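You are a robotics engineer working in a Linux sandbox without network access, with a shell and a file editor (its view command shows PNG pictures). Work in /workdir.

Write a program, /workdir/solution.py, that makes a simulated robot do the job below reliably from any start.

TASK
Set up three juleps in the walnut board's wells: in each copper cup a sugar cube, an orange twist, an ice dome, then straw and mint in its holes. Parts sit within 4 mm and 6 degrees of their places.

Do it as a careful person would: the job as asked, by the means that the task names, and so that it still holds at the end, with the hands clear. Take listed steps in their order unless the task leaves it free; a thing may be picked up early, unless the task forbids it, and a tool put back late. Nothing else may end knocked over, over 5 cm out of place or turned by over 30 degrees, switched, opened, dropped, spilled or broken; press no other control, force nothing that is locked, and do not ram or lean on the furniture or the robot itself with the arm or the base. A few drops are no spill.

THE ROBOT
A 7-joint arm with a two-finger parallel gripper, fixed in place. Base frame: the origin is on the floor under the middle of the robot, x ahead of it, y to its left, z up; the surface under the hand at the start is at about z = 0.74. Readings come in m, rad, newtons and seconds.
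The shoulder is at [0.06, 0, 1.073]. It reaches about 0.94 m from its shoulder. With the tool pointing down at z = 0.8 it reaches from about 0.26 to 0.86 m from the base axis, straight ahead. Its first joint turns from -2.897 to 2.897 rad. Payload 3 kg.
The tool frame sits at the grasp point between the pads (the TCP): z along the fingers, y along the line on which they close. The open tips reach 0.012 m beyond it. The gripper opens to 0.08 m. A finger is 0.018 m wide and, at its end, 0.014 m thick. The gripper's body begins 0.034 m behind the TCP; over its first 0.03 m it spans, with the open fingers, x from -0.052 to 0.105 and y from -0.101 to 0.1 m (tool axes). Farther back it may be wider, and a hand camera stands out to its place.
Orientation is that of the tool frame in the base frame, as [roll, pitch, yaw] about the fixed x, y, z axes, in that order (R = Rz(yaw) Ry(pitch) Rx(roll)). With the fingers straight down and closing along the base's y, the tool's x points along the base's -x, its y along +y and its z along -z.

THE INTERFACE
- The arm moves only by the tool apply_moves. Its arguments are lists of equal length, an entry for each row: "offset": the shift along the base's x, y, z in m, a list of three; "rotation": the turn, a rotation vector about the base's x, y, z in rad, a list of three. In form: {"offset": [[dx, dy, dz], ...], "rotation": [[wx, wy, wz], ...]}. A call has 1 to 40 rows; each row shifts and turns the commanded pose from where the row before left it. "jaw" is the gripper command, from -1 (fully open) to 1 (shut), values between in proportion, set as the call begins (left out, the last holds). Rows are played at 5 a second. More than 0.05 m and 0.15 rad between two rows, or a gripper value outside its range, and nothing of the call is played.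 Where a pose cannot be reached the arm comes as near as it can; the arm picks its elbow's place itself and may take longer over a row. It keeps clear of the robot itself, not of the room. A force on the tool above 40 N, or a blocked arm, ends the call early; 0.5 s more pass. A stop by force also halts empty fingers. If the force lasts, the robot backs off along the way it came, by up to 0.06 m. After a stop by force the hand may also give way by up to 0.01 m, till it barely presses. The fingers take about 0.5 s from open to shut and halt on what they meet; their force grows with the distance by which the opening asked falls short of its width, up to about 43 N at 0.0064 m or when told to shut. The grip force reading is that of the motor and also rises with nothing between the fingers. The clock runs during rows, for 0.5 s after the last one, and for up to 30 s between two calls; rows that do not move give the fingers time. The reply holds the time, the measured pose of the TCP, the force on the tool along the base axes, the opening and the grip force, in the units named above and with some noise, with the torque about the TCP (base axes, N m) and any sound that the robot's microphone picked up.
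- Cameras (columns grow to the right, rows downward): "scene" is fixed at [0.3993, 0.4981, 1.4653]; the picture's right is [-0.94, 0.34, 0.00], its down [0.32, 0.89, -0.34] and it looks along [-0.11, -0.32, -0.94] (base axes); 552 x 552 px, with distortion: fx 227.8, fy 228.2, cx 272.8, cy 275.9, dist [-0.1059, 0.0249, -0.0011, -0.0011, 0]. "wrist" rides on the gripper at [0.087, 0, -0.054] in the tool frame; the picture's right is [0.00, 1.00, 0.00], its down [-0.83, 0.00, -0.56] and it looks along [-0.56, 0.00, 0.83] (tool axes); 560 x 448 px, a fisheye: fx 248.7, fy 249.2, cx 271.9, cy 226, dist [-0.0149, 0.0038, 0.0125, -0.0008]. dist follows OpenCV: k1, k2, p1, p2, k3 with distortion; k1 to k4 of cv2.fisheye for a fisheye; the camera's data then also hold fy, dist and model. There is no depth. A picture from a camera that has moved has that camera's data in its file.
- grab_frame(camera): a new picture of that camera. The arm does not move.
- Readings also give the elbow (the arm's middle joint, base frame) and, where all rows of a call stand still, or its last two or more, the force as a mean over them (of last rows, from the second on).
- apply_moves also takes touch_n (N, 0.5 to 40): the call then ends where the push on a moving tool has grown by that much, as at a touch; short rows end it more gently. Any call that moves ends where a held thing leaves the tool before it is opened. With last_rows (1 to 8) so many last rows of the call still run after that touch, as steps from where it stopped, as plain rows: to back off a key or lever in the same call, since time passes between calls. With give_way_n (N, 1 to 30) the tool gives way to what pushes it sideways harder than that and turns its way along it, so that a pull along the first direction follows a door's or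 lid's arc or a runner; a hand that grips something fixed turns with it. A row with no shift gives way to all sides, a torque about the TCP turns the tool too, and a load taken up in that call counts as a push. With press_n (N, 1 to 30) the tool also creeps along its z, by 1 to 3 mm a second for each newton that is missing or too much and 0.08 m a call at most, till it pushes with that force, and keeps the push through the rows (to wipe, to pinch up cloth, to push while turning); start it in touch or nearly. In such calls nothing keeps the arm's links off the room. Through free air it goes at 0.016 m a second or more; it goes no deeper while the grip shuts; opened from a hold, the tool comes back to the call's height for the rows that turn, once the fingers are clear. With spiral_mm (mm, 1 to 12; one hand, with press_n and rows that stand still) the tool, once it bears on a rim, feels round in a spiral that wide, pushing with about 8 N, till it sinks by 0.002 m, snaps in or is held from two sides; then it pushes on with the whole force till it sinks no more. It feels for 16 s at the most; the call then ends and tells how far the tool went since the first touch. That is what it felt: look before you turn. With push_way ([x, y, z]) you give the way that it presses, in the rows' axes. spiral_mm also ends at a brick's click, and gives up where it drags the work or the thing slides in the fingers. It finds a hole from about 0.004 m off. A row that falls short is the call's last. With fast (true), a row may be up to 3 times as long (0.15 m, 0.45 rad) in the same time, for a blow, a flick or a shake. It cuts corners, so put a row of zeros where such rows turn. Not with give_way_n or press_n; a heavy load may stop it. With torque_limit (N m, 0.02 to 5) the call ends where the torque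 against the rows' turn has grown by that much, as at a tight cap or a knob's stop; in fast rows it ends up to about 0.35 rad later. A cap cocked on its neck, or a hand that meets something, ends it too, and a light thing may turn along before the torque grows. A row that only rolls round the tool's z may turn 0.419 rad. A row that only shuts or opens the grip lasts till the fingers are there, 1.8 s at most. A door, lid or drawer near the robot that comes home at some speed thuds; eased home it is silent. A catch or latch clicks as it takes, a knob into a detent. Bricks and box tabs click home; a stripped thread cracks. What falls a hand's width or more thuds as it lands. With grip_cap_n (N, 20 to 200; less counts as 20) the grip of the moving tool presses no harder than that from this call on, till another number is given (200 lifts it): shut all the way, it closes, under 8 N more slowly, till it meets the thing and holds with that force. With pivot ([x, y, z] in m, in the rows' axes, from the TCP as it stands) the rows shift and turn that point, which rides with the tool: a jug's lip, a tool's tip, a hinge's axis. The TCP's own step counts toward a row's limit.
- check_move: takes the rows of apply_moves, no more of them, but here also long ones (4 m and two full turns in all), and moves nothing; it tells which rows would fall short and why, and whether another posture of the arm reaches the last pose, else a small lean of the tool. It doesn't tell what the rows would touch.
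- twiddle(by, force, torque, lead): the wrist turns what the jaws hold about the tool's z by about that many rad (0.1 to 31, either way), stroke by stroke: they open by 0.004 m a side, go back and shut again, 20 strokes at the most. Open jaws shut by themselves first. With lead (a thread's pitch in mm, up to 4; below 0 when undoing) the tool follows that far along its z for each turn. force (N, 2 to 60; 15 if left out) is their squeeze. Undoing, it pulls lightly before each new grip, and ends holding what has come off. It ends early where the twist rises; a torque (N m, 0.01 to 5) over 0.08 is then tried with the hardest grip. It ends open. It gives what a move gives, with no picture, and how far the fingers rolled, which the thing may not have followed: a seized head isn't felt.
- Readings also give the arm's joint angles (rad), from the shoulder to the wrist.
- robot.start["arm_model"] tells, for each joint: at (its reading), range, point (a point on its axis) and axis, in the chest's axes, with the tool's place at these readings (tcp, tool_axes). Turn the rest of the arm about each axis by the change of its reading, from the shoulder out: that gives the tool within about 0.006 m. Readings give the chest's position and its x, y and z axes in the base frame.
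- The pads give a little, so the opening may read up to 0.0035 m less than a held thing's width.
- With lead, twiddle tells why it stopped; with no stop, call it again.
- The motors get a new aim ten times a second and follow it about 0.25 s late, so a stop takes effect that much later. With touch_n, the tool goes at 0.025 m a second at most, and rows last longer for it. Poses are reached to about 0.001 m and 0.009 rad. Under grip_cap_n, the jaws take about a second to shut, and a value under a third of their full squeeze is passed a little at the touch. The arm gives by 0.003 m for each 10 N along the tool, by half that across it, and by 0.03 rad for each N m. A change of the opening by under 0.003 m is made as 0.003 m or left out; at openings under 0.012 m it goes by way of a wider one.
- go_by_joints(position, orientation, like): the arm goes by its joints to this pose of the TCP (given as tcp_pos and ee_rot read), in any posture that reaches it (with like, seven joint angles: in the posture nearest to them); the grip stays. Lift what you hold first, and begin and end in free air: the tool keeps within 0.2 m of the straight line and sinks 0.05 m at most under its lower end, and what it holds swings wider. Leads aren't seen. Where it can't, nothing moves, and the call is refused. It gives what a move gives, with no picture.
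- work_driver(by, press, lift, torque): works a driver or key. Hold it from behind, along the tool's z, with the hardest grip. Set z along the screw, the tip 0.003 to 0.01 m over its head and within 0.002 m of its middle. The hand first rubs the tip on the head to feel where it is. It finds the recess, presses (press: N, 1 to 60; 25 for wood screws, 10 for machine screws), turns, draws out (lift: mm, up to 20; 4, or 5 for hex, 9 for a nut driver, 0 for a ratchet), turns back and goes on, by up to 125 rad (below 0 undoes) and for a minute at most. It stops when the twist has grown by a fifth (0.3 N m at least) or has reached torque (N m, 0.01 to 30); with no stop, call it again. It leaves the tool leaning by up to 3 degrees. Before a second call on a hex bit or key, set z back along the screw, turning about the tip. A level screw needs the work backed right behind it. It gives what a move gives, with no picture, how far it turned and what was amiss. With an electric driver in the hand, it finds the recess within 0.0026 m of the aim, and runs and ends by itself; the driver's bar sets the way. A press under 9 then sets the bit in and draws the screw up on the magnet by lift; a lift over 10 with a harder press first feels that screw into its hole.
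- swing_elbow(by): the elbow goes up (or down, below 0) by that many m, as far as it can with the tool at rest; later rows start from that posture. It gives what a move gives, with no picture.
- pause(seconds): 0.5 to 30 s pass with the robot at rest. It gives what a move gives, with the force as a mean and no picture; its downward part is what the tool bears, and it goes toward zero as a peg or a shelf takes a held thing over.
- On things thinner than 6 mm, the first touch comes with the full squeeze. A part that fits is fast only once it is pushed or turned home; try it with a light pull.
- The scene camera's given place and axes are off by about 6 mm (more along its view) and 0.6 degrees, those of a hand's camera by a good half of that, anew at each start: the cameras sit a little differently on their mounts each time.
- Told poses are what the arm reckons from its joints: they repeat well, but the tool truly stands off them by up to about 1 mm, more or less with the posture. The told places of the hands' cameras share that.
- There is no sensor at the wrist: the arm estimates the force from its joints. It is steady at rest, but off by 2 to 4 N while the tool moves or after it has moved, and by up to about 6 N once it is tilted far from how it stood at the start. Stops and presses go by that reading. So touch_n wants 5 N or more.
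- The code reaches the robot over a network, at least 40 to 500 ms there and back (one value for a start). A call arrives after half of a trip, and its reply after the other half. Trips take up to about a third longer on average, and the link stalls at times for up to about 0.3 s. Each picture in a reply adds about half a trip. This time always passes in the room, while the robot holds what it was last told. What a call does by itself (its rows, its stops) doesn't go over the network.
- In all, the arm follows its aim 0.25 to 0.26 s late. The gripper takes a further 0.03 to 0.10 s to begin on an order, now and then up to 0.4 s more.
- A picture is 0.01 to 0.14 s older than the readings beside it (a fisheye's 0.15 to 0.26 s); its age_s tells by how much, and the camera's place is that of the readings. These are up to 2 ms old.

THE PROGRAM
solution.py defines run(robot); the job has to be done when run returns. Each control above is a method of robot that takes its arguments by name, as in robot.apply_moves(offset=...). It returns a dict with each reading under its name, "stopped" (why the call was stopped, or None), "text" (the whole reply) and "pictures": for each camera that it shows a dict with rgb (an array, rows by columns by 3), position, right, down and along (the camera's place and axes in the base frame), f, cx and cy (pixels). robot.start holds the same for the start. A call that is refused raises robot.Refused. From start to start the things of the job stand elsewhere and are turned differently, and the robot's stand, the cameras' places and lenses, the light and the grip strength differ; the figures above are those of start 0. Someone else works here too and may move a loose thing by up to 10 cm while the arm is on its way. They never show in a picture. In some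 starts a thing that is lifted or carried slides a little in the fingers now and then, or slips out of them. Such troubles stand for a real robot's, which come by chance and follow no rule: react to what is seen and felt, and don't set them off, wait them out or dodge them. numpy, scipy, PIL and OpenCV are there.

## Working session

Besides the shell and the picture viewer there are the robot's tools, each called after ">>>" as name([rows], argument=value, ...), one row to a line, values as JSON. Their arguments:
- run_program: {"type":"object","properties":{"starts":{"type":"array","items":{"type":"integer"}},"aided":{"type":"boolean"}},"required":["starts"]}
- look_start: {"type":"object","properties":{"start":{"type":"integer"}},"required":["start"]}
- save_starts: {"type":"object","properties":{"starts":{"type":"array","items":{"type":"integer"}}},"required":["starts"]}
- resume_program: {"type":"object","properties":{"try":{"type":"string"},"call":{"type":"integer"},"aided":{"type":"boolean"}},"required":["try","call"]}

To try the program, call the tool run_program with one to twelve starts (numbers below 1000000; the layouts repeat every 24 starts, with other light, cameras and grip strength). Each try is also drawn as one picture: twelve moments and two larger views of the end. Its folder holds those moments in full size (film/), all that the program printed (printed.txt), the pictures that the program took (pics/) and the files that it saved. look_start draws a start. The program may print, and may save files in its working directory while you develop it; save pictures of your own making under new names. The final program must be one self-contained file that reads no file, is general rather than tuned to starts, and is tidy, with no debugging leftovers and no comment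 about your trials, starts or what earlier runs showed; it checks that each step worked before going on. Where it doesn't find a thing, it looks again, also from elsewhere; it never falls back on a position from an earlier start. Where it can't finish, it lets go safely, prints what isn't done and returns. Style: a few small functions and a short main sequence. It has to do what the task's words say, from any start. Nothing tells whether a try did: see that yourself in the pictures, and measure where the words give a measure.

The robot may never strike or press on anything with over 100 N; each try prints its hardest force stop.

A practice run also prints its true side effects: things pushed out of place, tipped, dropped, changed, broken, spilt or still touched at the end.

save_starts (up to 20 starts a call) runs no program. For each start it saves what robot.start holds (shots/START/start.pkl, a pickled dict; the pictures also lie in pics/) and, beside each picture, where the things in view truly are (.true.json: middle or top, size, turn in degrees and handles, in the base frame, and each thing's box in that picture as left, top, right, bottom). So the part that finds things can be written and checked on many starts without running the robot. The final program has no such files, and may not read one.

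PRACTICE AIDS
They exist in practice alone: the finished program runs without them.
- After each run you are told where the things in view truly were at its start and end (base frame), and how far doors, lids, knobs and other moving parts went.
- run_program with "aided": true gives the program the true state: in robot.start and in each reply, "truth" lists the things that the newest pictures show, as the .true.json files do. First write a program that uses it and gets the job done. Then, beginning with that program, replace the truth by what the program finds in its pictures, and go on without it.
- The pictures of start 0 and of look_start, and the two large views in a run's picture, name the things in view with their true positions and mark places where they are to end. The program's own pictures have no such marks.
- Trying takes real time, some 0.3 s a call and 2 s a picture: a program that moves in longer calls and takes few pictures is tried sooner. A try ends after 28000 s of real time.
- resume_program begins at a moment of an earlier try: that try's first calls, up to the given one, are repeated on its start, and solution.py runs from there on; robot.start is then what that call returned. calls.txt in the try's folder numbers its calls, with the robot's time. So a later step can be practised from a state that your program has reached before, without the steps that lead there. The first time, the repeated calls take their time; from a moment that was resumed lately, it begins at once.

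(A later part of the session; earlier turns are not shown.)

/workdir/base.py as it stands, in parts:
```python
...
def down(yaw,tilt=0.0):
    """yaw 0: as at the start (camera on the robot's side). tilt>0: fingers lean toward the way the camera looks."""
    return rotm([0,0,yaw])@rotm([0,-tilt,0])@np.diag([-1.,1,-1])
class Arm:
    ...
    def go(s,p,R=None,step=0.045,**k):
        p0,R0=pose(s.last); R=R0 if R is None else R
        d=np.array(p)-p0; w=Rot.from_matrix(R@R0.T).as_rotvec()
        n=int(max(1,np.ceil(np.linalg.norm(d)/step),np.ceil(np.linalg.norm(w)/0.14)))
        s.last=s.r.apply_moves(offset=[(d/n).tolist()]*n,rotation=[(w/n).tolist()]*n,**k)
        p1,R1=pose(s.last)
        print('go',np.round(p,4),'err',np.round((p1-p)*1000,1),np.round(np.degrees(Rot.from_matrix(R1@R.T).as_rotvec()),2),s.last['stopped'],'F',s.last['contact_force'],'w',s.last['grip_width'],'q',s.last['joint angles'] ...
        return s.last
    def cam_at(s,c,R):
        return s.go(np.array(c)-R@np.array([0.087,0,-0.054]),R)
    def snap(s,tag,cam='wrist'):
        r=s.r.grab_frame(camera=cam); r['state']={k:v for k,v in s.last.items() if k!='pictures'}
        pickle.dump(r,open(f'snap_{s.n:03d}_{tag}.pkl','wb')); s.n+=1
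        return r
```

>>> run_program(starts=[17], aided=true)

```text
start 17: the program ran to its end; ended at 29 s after 24 calls; force stops 0; side effects: none; picture: runs/005_start17/film.png
truly, at the start (base frame, m): walnut serving board middle [0.56, 0.12, 0.751], turned -90.0 degrees; copper julep cup middle [0.612, 0.33, 0.787], turned -146.0 degrees; white sugar cube middle [0.484, -0.078, 0.751], turned -96.0 degrees; orange twist middle [0.479, -0.124, 0.751], turned -102.0 degrees; crushed ice dome middle [0.68, 0.223, 0.784], turned -90.0 degrees; black paper straw middle [0.776, -0.057, 0.808], turned -85.0 degrees; mint stalk middle [0.436, 0.128, 0.749], turned -136.0 degrees; copper julep cup middle [0.779, 0.131, 0.787], turned -84.0 degrees; white sugar cube middle [0.53, -0.084, 0.751], turned -89.0 degrees; orange twist middle [0.525, -0.129, 0.751], turned -96.0 degrees; crushed ice dome middle [0.68, 0.135, 0.784], turned -90.0 degrees; black paper straw middle [0.78, -0.107, 0.808], turned -85.0 degrees; mint stalk middle [0.788, 0.234, 0.749], turned 28.0 degrees; copper julep cup middle [0.717, 0.347, 0.787], turned 100.0 degrees; white sugar cube middle [0.577, -0.089, 0.751], turned -82.0 degrees; orange twist middle [0.572, -0.135, 0.751], turned -90.0 degrees
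truly, at the end (base frame, m): walnut serving board middle [0.56, 0.12, 0.751], turned -90.0 degrees; copper julep cup middle [0.612, 0.33, 0.787], turned -146.0 degrees; white sugar cube middle [0.484, -0.078, 0.751], turned -96.0 degrees; orange twist middle [0.479, -0.124, 0.751], turned -102.0 degrees; crushed ice dome middle [0.68, 0.223, 0.784], turned -90.0 degrees; black paper straw middle [0.776, -0.057, 0.808], turned -85.0 degrees; mint stalk middle [0.436, 0.128, 0.749], turned -136.0 degrees; copper julep cup middle [0.779, 0.131, 0.787], turned -84.0 degrees; white sugar cube middle [0.53, -0.084, 0.751], turned -89.0 degrees; orange twist middle [0.525, -0.129, 0.751], turned -96.0 degrees; crushed ice dome middle [0.68, 0.135, 0.784], turned -90.0 degrees; black paper straw middle [0.78, -0.107, 0.808], turned -85.0 degrees; mint stalk middle [0.788, 0.234, 0.749], turned 28.0 degrees; copper julep cup middle [0.717, 0.347, 0.787], turned 100.0 degrees; white sugar cube middle [0.577, -0.089, 0.751], turned -82.0 degrees; orange twist middle [0.572, -0.135, 0.751], turned -90.0 degrees
3, 1.392]
joints allow a turn about the tool's z of: [2.618, -4.887]
chest position: [0.0001, -0.0001, 1.0729]
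chest axes: [[1.0, 0.0001, 0.0], [-0.0001, 1.0, 0.0], [0.0, 0.0, 1.0]]
dict_keys(['stopped', 'text', 'time_s', 'tcp_pos', 'ee_rot', 'contact_force', 'moment', 'grip_width', 'finger_force', 'joint angles', 'elbow', "joints allow a turn about the tool's z of", 'chest position', 'chest axes', 'truth', 'pictures'])
taken
dict_keys(['stopped', 'text', 'taken', 'truth', 'pictures', 'state'])
go [0.7612 0.12   1.0641] err [ 1.5 -0.6  0.7] [0.08 0.23 0.13] None F [-1.3, -1.6, -0.5] w 0.0799 q [0.01, 0.333, 0.183, 1.77, -0.204, 0.66, 0.307] []
go [0.8191 0.25   1.0241] err [-1.1  1.3 -0.4] [ 0.02 -0.23 -0.08] None F [0.4, -0.6, 1.1] w 0.0799 q [0.218, 0.714, 0.175, 1.232, -0.267, 0.927, 0.466] []
go [0.8191 0.05   1.0241] err [ 0.5 -1.2 -0.1] [0.09 0.11 0.12] None F [-0.6, -1.2, 1.8] w 0.0799 q [-0.073, 0.564, 0.175, 1.485, -0.15, 0.805, 0.148] []
go [0.707 0.18  0.906] err [ 0.  -0.2 -0.1] [-0.38 -0.29 -0.21] None F [0.7, -0.8, 1.6] w 0.0799 q [0.061, 0.569, 0.243, 1.716, -0.18, 0.874, 0.386] []
go [0.687 0.14  0.886] err [-0.2  0.4  0.1] [0.2  0.29 0.38] None F [0.7, -0.5, 1.7] w 0.0799 q [-0.002, 0.525, 0.241, 1.848, -0.161, 0.792, 0.312] []
go [0.587 0.12  0.906] err [-0.4 -1.3  0.2] [ 0.32 -0.11 -0.09] None F [1.1, -0.6, 0.5] w 0.0799 q [-0.051, 0.227, 0.271, 2.255, -0.091, 0.667, 0.286] []
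go [0.637 0.33  0.926] err [ 0.8 -0.3  0.1] [-0.09 -0.11 -0.21] None F [-1.4, -0.5, 1.3] w 0.0799 q [0.251, 0.531, 0.307, 1.735, -0.199, 0.908, 0.642] []
go [ 0.637 -0.1    0.926] err [-0.5  2.1  0.3] [-0.09 -0.11 -0.21] None F [-0.6, -1.6, 1.4] w 0.0799 q [-0.279, 0.295, 0.113, 2.08, -0.051, 0.768, -0.131] []
go [ 0.627 -0.1    0.816] err [ 0.7 -1.  -0.8] [-0.21  0.4   0.32] None F [0.1, -0.5, -0.2] w 0.0799 q [-0.302, 0.503, 0.12, 2.108, -0.12, 0.543, -0.098] []
go [ 0.537 -0.1    0.916] err [-1.2 -0.2 -0.5] [ 0.21 -0.06  0.21] None F [0.6, 0.1, 0.2] w 0.0799 q [-0.367, 0.068, 0.157, 2.438, -0.01, 0.634, -0.204] []
go [0.467 0.13  0.916] err [-0.1  1.   0.9] [-0.09 -0.11  0.09] None F [-0.2, -1.4, 1.1] w 0.0799 q [-0.091, -0.094, 0.41, 2.63, 0.063, 0.595, 0.264] []
go [0.447 0.13  0.796] err [ 0.3 -0.7  0. ] [-0.09  0.   -0.21] None F [-1.0, -0.1, 1.7] w 0.0799 q [-0.024, 0.258, 0.279, 2.669, -0.314, 0.236, 0.555] []
go [0.447 0.13  0.996] err [-0.6 -0.1 -0.3] [0.09 0.   0.09] None F [-1.5, 0.0, 0.4] w 0.0799 q [-0.072, -0.344, 0.4, 2.62, 0.178, 0.848, 0.187] []
```

```bash
cd /workdir; ls -R runs/005_start17 | head -60; cat > vw.py <<'EOF'
import sys,cv2,pickle,numpy as np
# usage: vw.py out scale cols [crop x0,y0,x1,y1] files...
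out=sys.argv[1]; sc=float(sys.argv[2]); cols=int(sys.argv[3]); fs=sys.argv[4:]
crop=None
if ',' in fs[0]: crop=[int(v) for v in fs[0].split(',')]; fs=fs[1:]
ims=[]
for f in fs:
    if f.endswith('.pkl'):
        r=pickle.load(open(f,'rb')); im=list(r['pictures'].values())[0]['rgb'][:,:,::-1].copy()
    else: im=cv2.imread(f)
    if crop: im=im[crop[1]:crop[3],crop[0]:crop[2]]
    im=cv2.resize(im,None,fx=sc,fy=sc,interpolation=cv2.INTER_CUBIC if sc>=1 else cv2.INTER_AREA)
    cv2.putText(im,f.split('/')[-1][:24],(4,14),0,0.45,(0,255,255),1)
    ims.append(im)
h=max(i.shape[0] for i in ims); w=max(i.shape[1] for i in ims)
ims=[cv2.copyMakeBorder(i,0,h-i.shape[0],0,w-i.shape[1],0) for i in ims]
while len(ims)%cols: ims.append(np.zeros_like(ims[0]))
cv2.imwrite(out,np.vstack([np.hstack(ims[i:i+cols]) for i in range(0,len(ims),cols)]))
EOF
python3 vw.py v/a.png 2.6 1 runs/005_start17/snap_001*
```

```text
runs/005_start17:
calls.txt
film
film.png
pics
printed.txt
snap_000_over.pkl
snap_001_card.pkl
snap_002_card.pkl
snap_003_card.pkl
snap_004_dome.pkl
snap_005_dome.pkl
snap_006_board.pkl
snap_007_cup.pkl
snap_008_tray.pkl
snap_009_mint.pkl
solution.py

runs/005_start17/film:
00_0s.png
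01_0s.png
02_6s.png
03_6s.png
04_11s.png
05_11s.png
06_19s.png
07_19s.png
08_25s.png
09_25s.png
10_29s.png
11_29s.png

runs/005_start17/pics:
000_scene.json
000_scene.png
000_wrist.json
000_wrist.png
002_wrist.json
002_wrist.png
004_wrist.json
004_wrist.png
007_wrist.json
007_wrist.png
009_wrist.json
009_wrist.png
011_wrist.json
011_wrist.png
014_wrist.json
014_wrist.png
016_wrist.json
016_wrist.png
018_wrist.json
018_wrist.png
022_wrist.json
022_wrist.png
027_wrist.json
027_wrist.png
```

View /workdir/v/a.png

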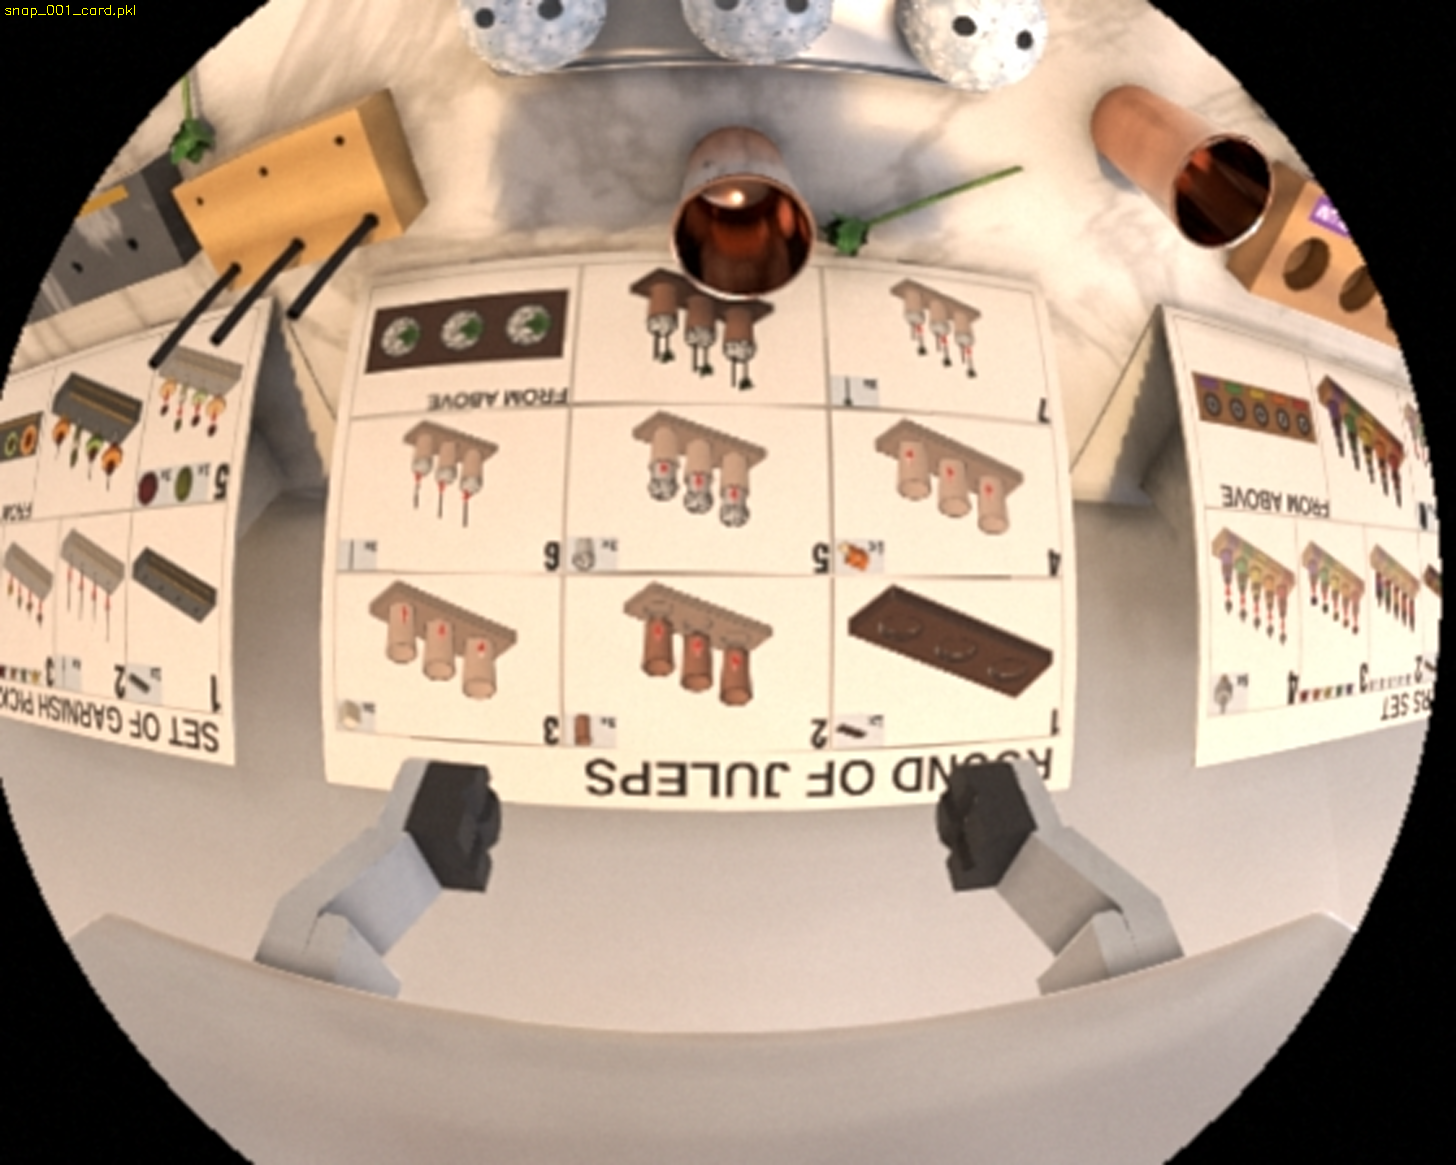

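```bash
cd /workdir; R=runs/005_start17; python3 vw.py v/a.png 1.6 2 $R/snap_004* $R/snap_005* $R/snap_006* $R/snap_007*; python3 vw.py v/b.png 2.4 2 100,0,460,330 $R/snap_008* $R/snap_009*
```

```text
(no output)
```

View /workdir/v/a.png

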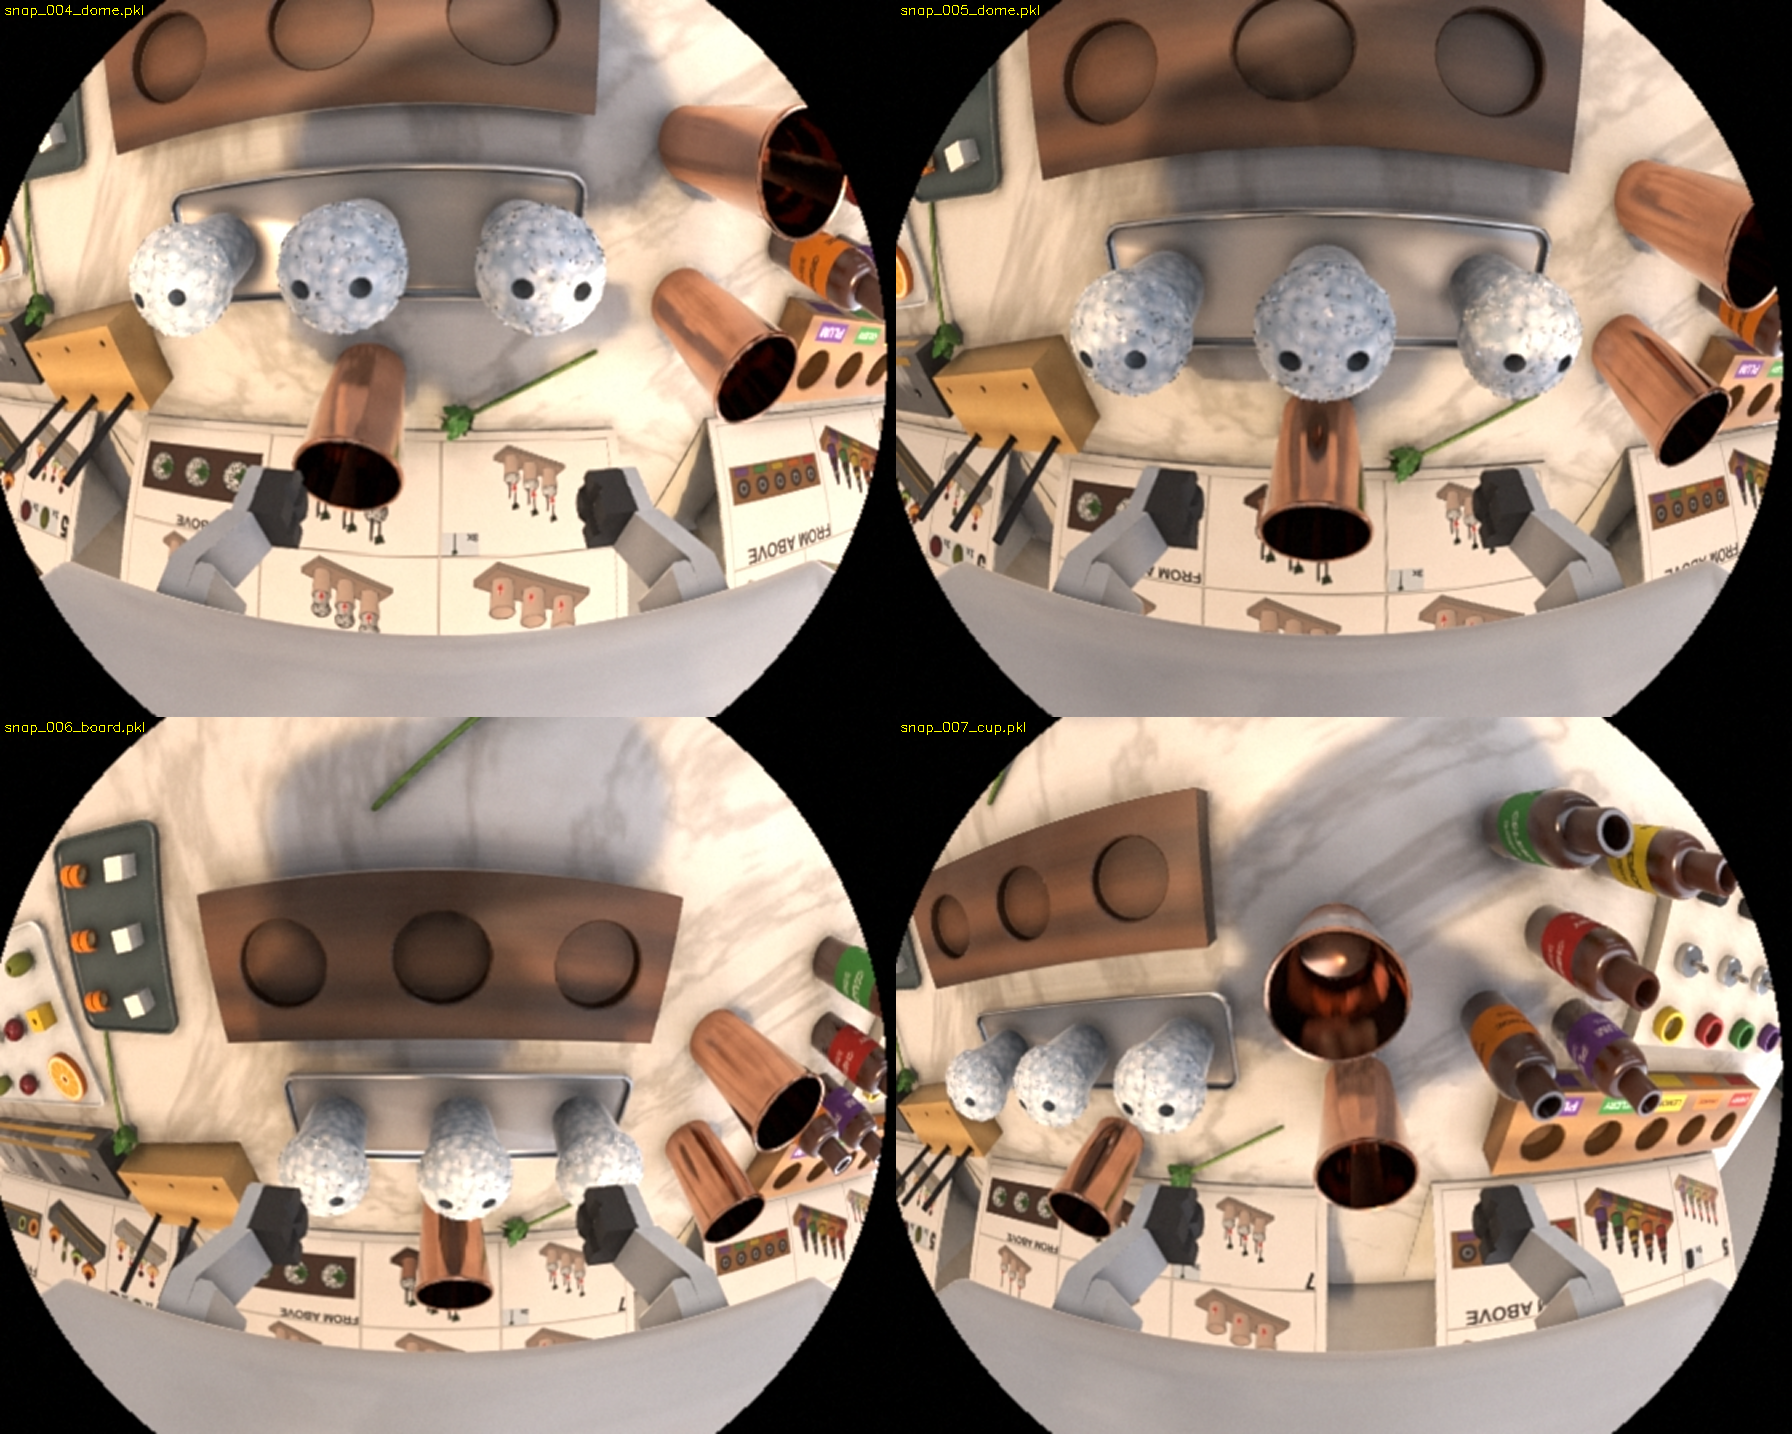

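View /workdir/v/b.png

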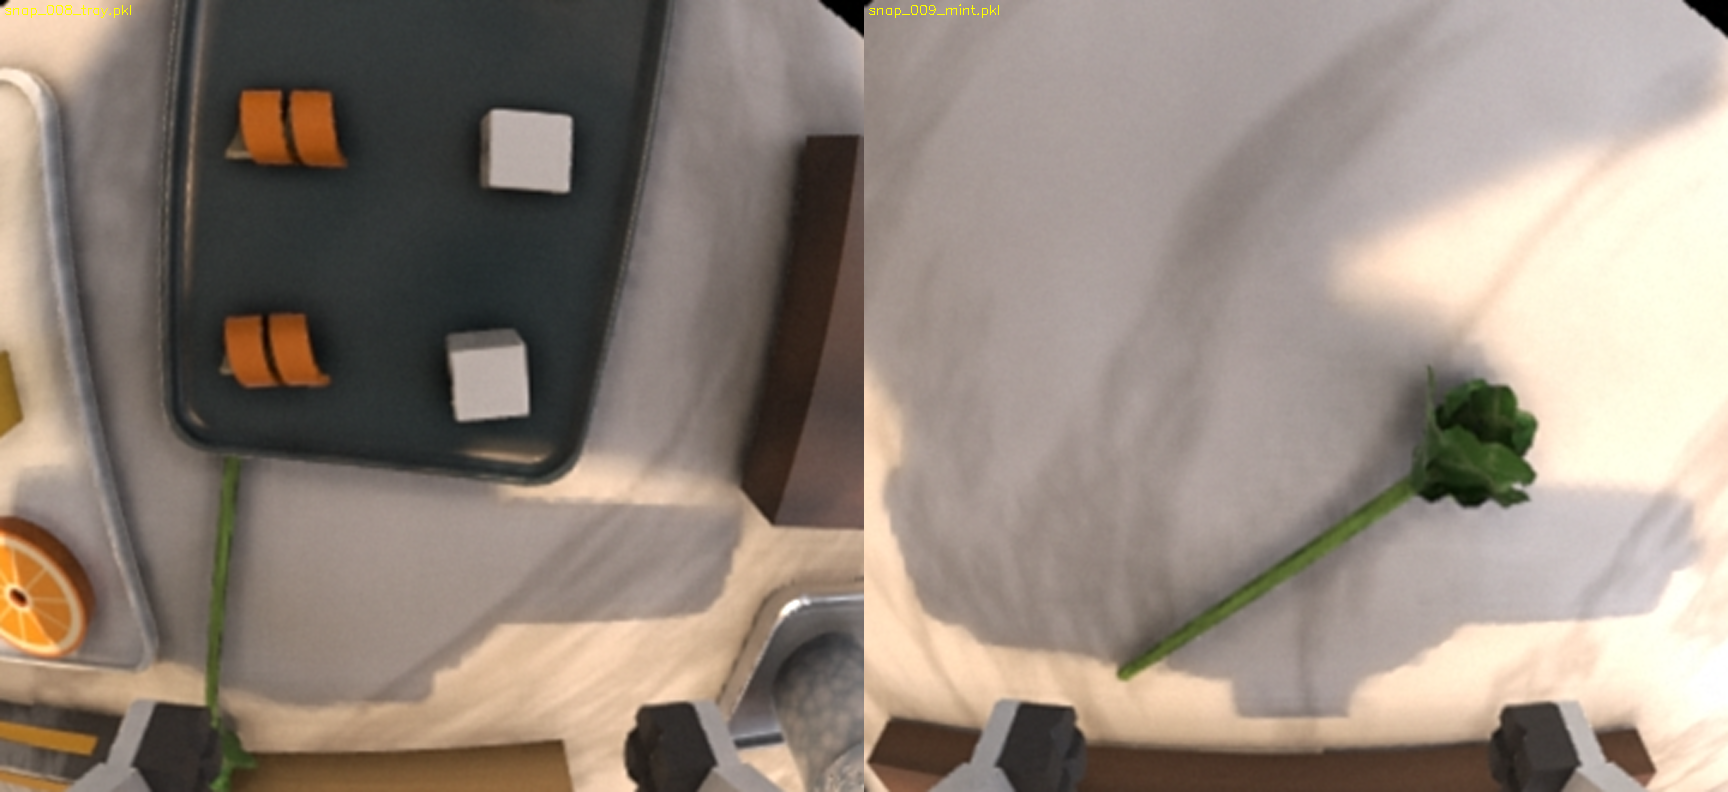

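```bash
cd /workdir; cat > cam.py <<'EOF'
import numpy as np, cv2, pickle
class Cam:
    def __init__(s,p):
        s.rgb=p['rgb']; s.c=np.array(p['position'],float)
        A=np.array([p['right'],p['down'],p['along']],float); u,_,v=np.linalg.svd(A); s.A=u@v
        s.K=np.array([[p['f'],0,p['cx']],[0,p.get('fy',p['f']),p['cy']],[0,0,1.]]); s.d=np.array(p['dist'],float); s.fish=p['model']=='fisheye'
    def proj(s,P):
        q=(np.asarray(P,float)-s.c)@s.A.T; x,y,z=q[...,0],q[...,1],q[...,2]
        if s.fish:
            r=np.hypot(x,y)+1e-12; t=np.arctan2(r,z); t2=t*t; k=s.d
            m=t*(1+t2*(k[0]+t2*(k[1]+t2*(k[2]+t2*k[3]))))/r; a,b=x*m,y*m
        else:
            z=np.maximum(z,1e-3); x=x/z;y=y/z; r2=np.minimum(x*x+y*y,4); k=s.d; m=1+r2*(k[0]+r2*(k[1]+r2*k[4]))
            a=x*m+2*k[2]*x*y+k[3]*(r2+2*x*x); b=y*m+k[2]*(r2+2*y*y)+2*k[3]*x*y
        return np.stack([a*s.K[0,0]+s.K[0,2],b*s.K[1,1]+s.K[1,2]],-1)
    def ray(s,uv):
        uv=np.asarray(uv,float); sh=uv.shape[:-1]; f=cv2.fisheye.undistortPoints if s.fish else cv2.undistortPoints
        n=f(uv.reshape(-1,1,2),s.K,s.d).reshape(-1,2); v=np.c_[n,np.ones(len(n))]@s.A
        return (v/np.linalg.norm(v,axis=1,keepdims=True)).reshape(sh+(3,))
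    def onz(s,uv,z):
        v=s.ray(uv); return s.c+v*((z-s.c[2])/v[...,2:3])
    def plane(s,o,ex,ey,w,h,res,interp=cv2.INTER_CUBIC):
        X,Y=np.meshgrid((np.arange(int(w/res))+.5)*res-w/2,(np.arange(int(h/res))+.5)*res-h/2)
        uv=s.proj(np.array(o)+X[...,None]*np.array(ex)+Y[...,None]*np.array(ey)).astype(np.float32)
        return cv2.remap(s.rgb,uv[...,0],uv[...,1],interp)
def load(f,k=None):
    r=pickle.load(open(f,'rb')); return Cam(r['pictures'][k] if k else list(r['pictures'].values())[0])
def tri(cams,uvs):
    M=np.zeros((3,3));b=np.zeros(3)
    for c,uv in zip(cams,uvs):
        v=c.ray(uv);Pm=np.eye(3)-np.outer(v,v);M+=Pm;b+=Pm@c.c
    return np.linalg.solve(M,b)
EOF
python3 - <<'EOF'
from cam import *
import glob
C=[load(f) for f in sorted(glob.glob('runs/005_start17/snap*'))]
# card bottom corners
c=C[1]
for uv in [(365,262),(1030,268)]: print(c.onz(np.array(uv)/2.6,0.74))
# dome holes
a,b=C[4],C[5]
for u1,u2 in [((300,289),(1290-896,361)),((360,288),(1358-896,361)),((522,289),(1514-896,363)),((177,298),(1136-896,359))]:
    print(tri([a,b],[np.array(u1)/1.6-.2,np.array(u2)/1.6-.2]))
EOF
R=runs/005_start17; python3 vw.py v/a.png 1.6 2 $R/snap_002* $R/snap_003*
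```

```text
[ 0.82273821 -0.0889899   0.74      ]
[0.82913254 0.31667854 0.74      ]
[0.68181709 0.12514315 0.81912046]
[0.68227219 0.15011878 0.81865781]
[0.68249468 0.21333295 0.81911058]
[0.68284821 0.06068765 0.81696547]
```

View /workdir/v/a.png

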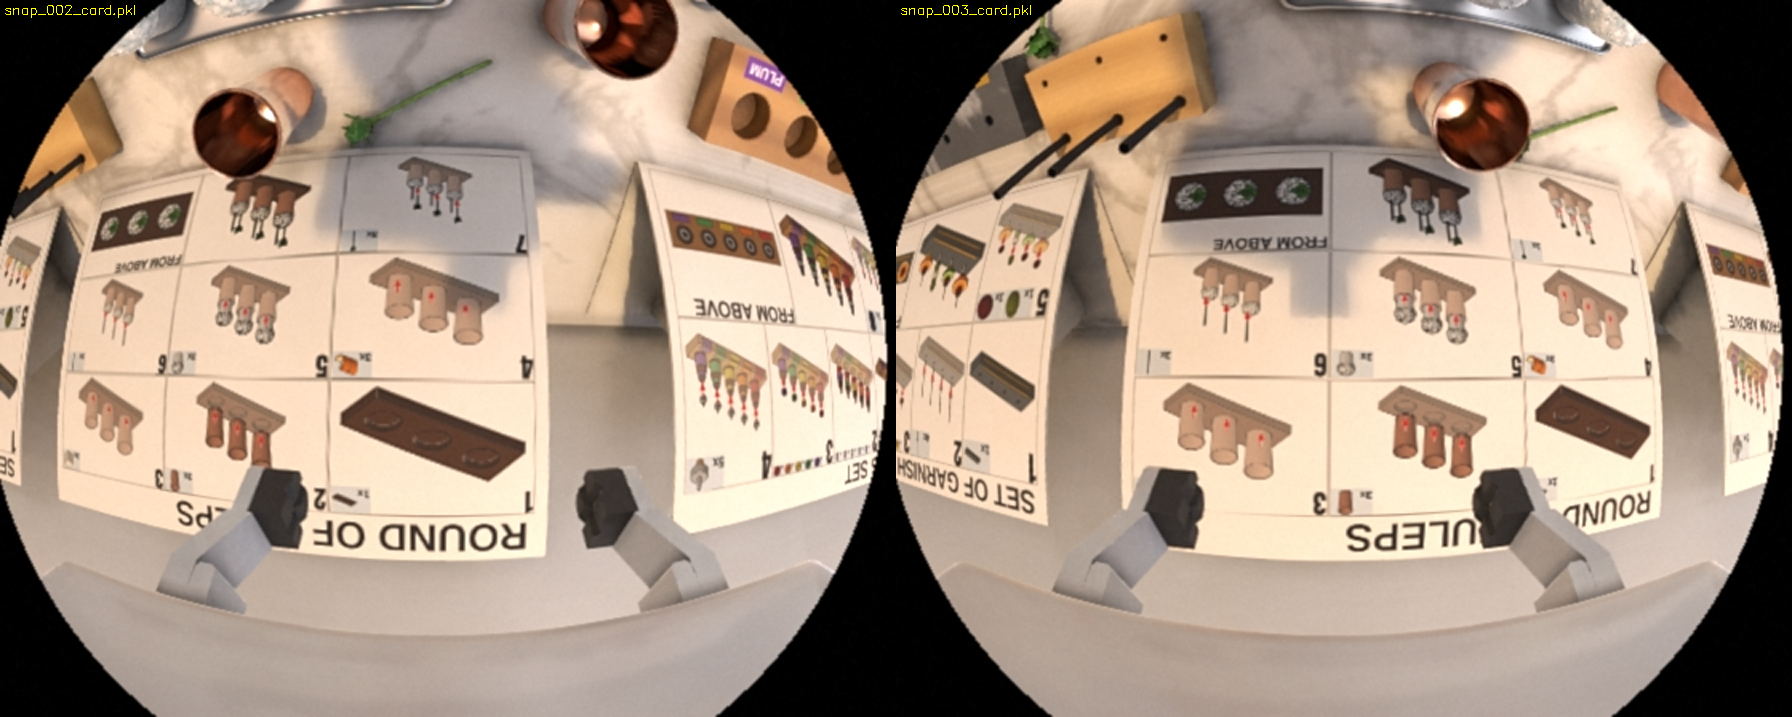

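```bash
cd /workdir; python3 - <<'EOF'
from cam import *
import glob
C=[load(f) for f in sorted(glob.glob('runs/005_start17/snap*'))]
a,b,c=C[1],C[2],C[3]
def T(u1,u2,u3): print(np.round(tri([a,b,c],[np.array(u1)/2.6,np.array(u2)/1.6,(np.array(u3)-[896,0])/1.6]),4))
T((326,780),(58,498),(1120,555))
T((1070,785),(546,556),(1660,517))
T((570,405),(174,252),(1332,253))
T((829,407),(336,254),(1512,253))
T((563,575),(167,375),(1330,379))
T((833,575),(331,379),(1525,378))
T((1035,283),(530,150),(1618,185))
EOF
```

```text
[ 0.9789 -0.0961  1.0067]
[0.9863 0.325  1.0042]
[0.8703 0.0498 0.833 ]
[0.8794 0.1816 0.8256]
[0.9246 0.0472 0.9011]
[0.926  0.1824 0.9009]
[0.8395 0.3276 0.7351]
```

View /workdir/runs/005_start17/film.png

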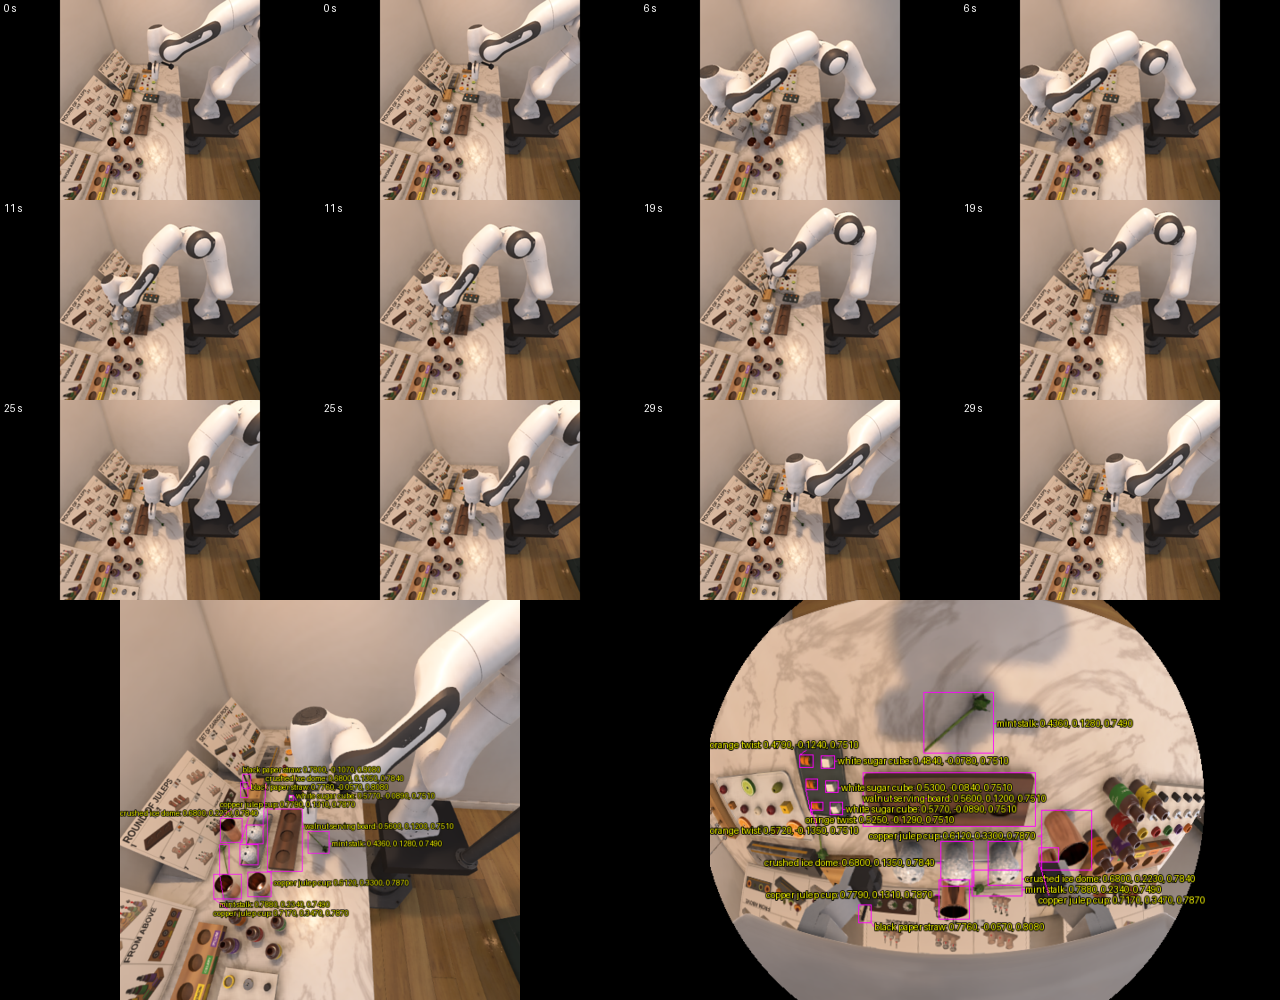

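```bash
cd /workdir; cat runs/005_start17/calls.txt | cut -c1-200 | head -8; python3 -c "
import cv2;print(cv2.imread('runs/005_start17/film/04_11s.png').shape)"
```

```text
1 1.6 s apply_moves
2 1.7 s grab_frame
3 3.9 s apply_moves
4 4.1 s grab_frame
5 5.8 s apply_moves
6 6.0 s grab_frame
7 7.7 s apply_moves
8 7.9 s grab_frame
(400, 640, 3)
```

```bash
cd /workdir; cat base.py > solution.py; cat >> solution.py <<'EOF'
def run(robot):
    a=Arm(robot)
    a.go([0.45,0.12,1.1],down(0))
    a.cam_at([0.66,0.14,1.08],down(0,0.4)); a.snap('card')
    for y in (0.0,0.13):
        a.cam_at([0.745,y,0.98],down(0,0.6))
        a.cam_at([0.745,y,0.9],down(0,0.35)); a.snap('card')
        a.cam_at([0.745,y,0.98],down(0,0.6))
    a.cam_at([0.77,0.0,1.0],down(0,0.7)); a.snap('card')
    a.cam_at([0.78,0.27,0.99],down(0,0.6)); a.snap('card')
    a.cam_at([0.66,0.14,1.0],down(0,0))
    a.cam_at([0.675,0.14,0.91],down(0,0)); a.snap('dome')
    a.cam_at([0.66,0.14,1.0],down(0,0))
    a.go([0.45,0.0,1.1],down(0))
    a.go([0.36,-0.27,1.13],down(-0.5)); a.snap('hand','scene')
    a.go([0.33,-0.32,1.17],down(-0.5)); a.snap('hand','scene')
    a.go([0.33,-0.32,1.17],down(-0.5),jaw=1); a.snap('hand','scene'); a.snap('shut')
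    a.go([0.36,-0.27,1.15],down(-0.5-1.57),jaw=-1); a.snap('hand','scene')
    a.go([0.36,-0.27,1.15],down(-0.5+1.57),jaw=0); a.snap('hand','scene'); a.snap('half')
    a.go([0.45,0.0,1.1],down(0))
    a.go([0.55,0.0,1.1],down(-1.57,1.2)); a.snap('rig')
EOF
```

```text
(no output)
```

>>> run_program(starts=[22], aided=true)

```text
start 22: the program ran to its end; ended at 42 s after 35 calls; force stops 0; side effects: none; picture: runs/006_start22/film.png
truly, at the start (base frame, m): walnut serving board middle [0.443, 0.131, 0.751], turned -10.0 degrees; copper julep cup middle [0.441, 0.283, 0.787], turned 163.0 degrees; white sugar cube middle [0.577, -0.135, 0.751], turned -92.0 degrees; orange twist middle [0.576, -0.181, 0.751], turned -98.0 degrees; crushed ice dome middle [0.678, 0.189, 0.784], turned -89.0 degrees; black paper straw middle [0.793, -0.059, 0.808], turned -91.0 degrees; mint stalk middle [0.504, -0.021, 0.749], turned -16.0 degrees; copper julep cup middle [0.621, 0.285, 0.787], turned 36.0 degrees; white sugar cube middle [0.624, -0.136, 0.751], turned -85.0 degrees; orange twist middle [0.623, -0.182, 0.751], turned -92.0 degrees; crushed ice dome middle [0.679, 0.101, 0.784], turned -89.0 degrees; black paper straw middle [0.792, -0.109, 0.808], turned -91.0 degrees; mint stalk middle [0.762, 0.078, 0.749], turned 29.0 degrees; copper julep cup middle [0.739, 0.335, 0.787], turned -169.0 degrees; white sugar cube middle [0.671, -0.137, 0.751], turned -78.0 degrees; orange twist middle [0.67, -0.183, 0.751], turned -86.0 degrees
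truly, at the end (base frame, m): walnut serving board middle [0.443, 0.131, 0.751], turned -10.0 degrees; copper julep cup middle [0.441, 0.283, 0.787], turned 163.0 degrees; white sugar cube middle [0.577, -0.135, 0.751], turned -92.0 degrees; orange twist middle [0.576, -0.181, 0.751], turned -98.0 degrees; crushed ice dome middle [0.678, 0.189, 0.784], turned -89.0 degrees; black paper straw middle [0.793, -0.059, 0.808], turned -91.0 degrees; mint stalk middle [0.504, -0.021, 0.749], turned -16.0 degrees; copper julep cup middle [0.621, 0.285, 0.787], turned 36.0 degrees; white sugar cube middle [0.624, -0.136, 0.751], turned -85.0 degrees; orange twist middle [0.623, -0.182, 0.751], turned -92.0 degrees; crushed ice dome middle [0.679, 0.101, 0.784], turned -89.0 degrees; black paper straw middle [0.792, -0.109, 0.808], turned -91.0 degrees; mint stalk middle [0.762, 0.078, 0.749], turned 29.0 degrees; copper julep cup middle [0.739, 0.335, 0.787], turned -169.0 degrees; white sugar cube middle [0.671, -0.137, 0.751], turned -78.0 degrees; orange twist middle [0.67, -0.183, 0.751], turned -86.0 degrees
44, 0.609, -0.047, 1.648, 0.054, 0.288, -0.033] []
go [0.8473 0.13   0.9846] err [-0.2  2.   0.1] [-0.08 -0.    0.04] None F [0.9, -0.2, 0.0] w 0.08 q [0.339, 0.653, -0.199, 1.585, -0.003, 0.326, 0.218] []
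go [0.8452 0.13   0.8791] err [ 0.8 -0.5  0.5] [ 0.3  -0.23 -0.1 ] None F [0.9, 0.2, 0.7] w 0.08 q [0.262, 0.853, -0.119, 1.396, 0.047, 0.546, 0.166] []
go [0.8473 0.13   0.9846] err [-0.7 -0.9 -0.2] [-0.26  0.17 -0.09] None F [1.0, -1.3, -0.6] w 0.08 q [0.332, 0.649, -0.195, 1.587, -0.012, 0.328, 0.222] []
go [0.8713 0.     1.0147] err [0.4 0.4 0.2] [ 0.24 -0.17  0.3 ] None F [2.3, 1.5, -0.6] w 0.08 q [0.033, 0.634, -0.035, 1.578, 0.079, 0.229, -0.061] []
go [0.8823 0.27   0.9946] err [-0.7  0.8 -0.2] [-0.17  0.06 -0.08] None F [0.2, 0.3, 1.0] w 0.08 q [0.492, 0.904, -0.248, 1.117, -0.051, 0.576, 0.429] []
go [0.747 0.14  0.946] err [ 1.5 -0.4 -0.2] [ 0.32 -0.17 -0.02] None F [-0.7, 0.1, 0.6] w 0.08 q [0.3, 0.597, -0.126, 1.545, 0.089, 1.002, 0.148] []
go [0.762 0.14  0.856] err [-0.2 -0.6  0.5] [-0.21  0.23 -0.02] None F [1.3, 0.7, -1.2] w 0.08 q [0.284, 0.771, -0.112, 1.487, 0.098, 0.89, 0.145] []
go [0.747 0.14  0.946] err [-1.   0.4 -0.3] [-0.09  0.   -0.03] None F [1.8, 0.6, -0.4] w 0.08 q [0.323, 0.595, -0.148, 1.548, 0.098, 1.005, 0.147] []
go [0.45 0.   1.1 ] err [ 0.1 -0.5 -1.4] [ 0.02 -0.23  0.03] None F [0.5, 1.5, -1.9] w 0.08 q [0.232, -0.522, -0.209, 2.506, -0.113, 1.147, 0.098] []
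go [ 0.36 -0.27  1.13] err [-0.1 -0.5  0.8] [ 0.16  0.11 -0.26] None F [1.8, 0.5, -1.0] w 0.08 q [-0.086, -0.572, -0.548, 2.388, -0.298, 1.272, 0.035] []
go [ 0.33 -0.32  1.17] err [0.1 0.1 0.3] [ 0.08 -0.04  0.42] None F [1.6, 1.0, -0.3] w 0.08 q [-0.115, -0.564, -0.609, 2.258, -0.316, 1.372, -0.091] []
go [ 0.33 -0.32  1.17] err [0.4 0.5 0.2] [-0.08  0.04 -0.03] None F [2.0, 1.3, -0.4] w 0.0 q [-0.117, -0.564, -0.606, 2.258, -0.318, 1.37, -0.082] []
go [ 0.36 -0.27  1.15] err [ 0.4  0.  -0.2] [-0.06  0.14 -0.21] None F [1.3, -0.4, -0.9] w 0.08 q [-0.405, -0.51, -0.274, 2.354, -0.14, 1.285, 1.468] []
go [ 0.36 -0.27  1.15] err [0.4 0.2 1.4] [ 3.200e-01 -5.000e-02  7.589e+01] None F [0.3, -0.5, -0.4] w 0.04 q [-2.665, -1.717, 0.787, 2.199, 1.171, 2.285, 2.075] []
go [0.45 0.   1.1 ] err [ -90.3 -270.9   50.2] [  0.25  -0.38 137.2 ] None F [1.0, 1.5, -0.3] w 0.04 q [-2.665, -1.717, 0.789, 2.203, 1.171, 2.283, 2.073] []
go [0.55 0.   1.1 ] err [ 0.2 -0.1 -0.5] [0.05 0.41 0.18] None F [3.4, -0.5, -0.2] w 0.04 q [-1.415, -1.456, 1.421, 2.234, 0.262, 1.105, 1.309] []
```

```bash
cd /workdir; R=runs/006_start22; ls $R/snap*; python3 - <<'EOF'
from cam import *
import glob
C=[load(f) for f in sorted(glob.glob('runs/006_start22/snap*'))]
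ey=-np.array([0.5,0,0.866])
o=np.array([0.826,0.115,0.74])
a=C[1].plane(o-ey*0.075+[0,-0.14,0],[0,-1,0],ey,0.18,0.14,0.0002)
b=C[2].plane(o-ey*0.075+[0,0,0],[0,-1,0],ey,0.18,0.14,0.0002)
c=C[3].plane(o-ey*0.22+[0,-0.14,0],[0,-1,0],ey,0.18,0.14,0.0002)
d=C[4].plane(o-ey*0.15+[0,0.14,0],[0,-1,0],ey,0.18,0.14,0.0002)
cv2.imwrite('v/a.png',np.vstack([np.hstack([b,a]),np.hstack([d,c])])[:,:,::-1])
EOF
```

```text
runs/006_start22/snap_000_card.pkl
runs/006_start22/snap_001_card.pkl
runs/006_start22/snap_002_card.pkl
runs/006_start22/snap_003_card.pkl
runs/006_start22/snap_004_card.pkl
runs/006_start22/snap_005_dome.pkl
runs/006_start22/snap_006_hand.pkl
runs/006_start22/snap_007_hand.pkl
runs/006_start22/snap_008_hand.pkl
runs/006_start22/snap_009_shut.pkl
runs/006_start22/snap_010_hand.pkl
runs/006_start22/snap_011_hand.pkl
runs/006_start22/snap_012_half.pkl
runs/006_start22/snap_013_rig.pkl
```

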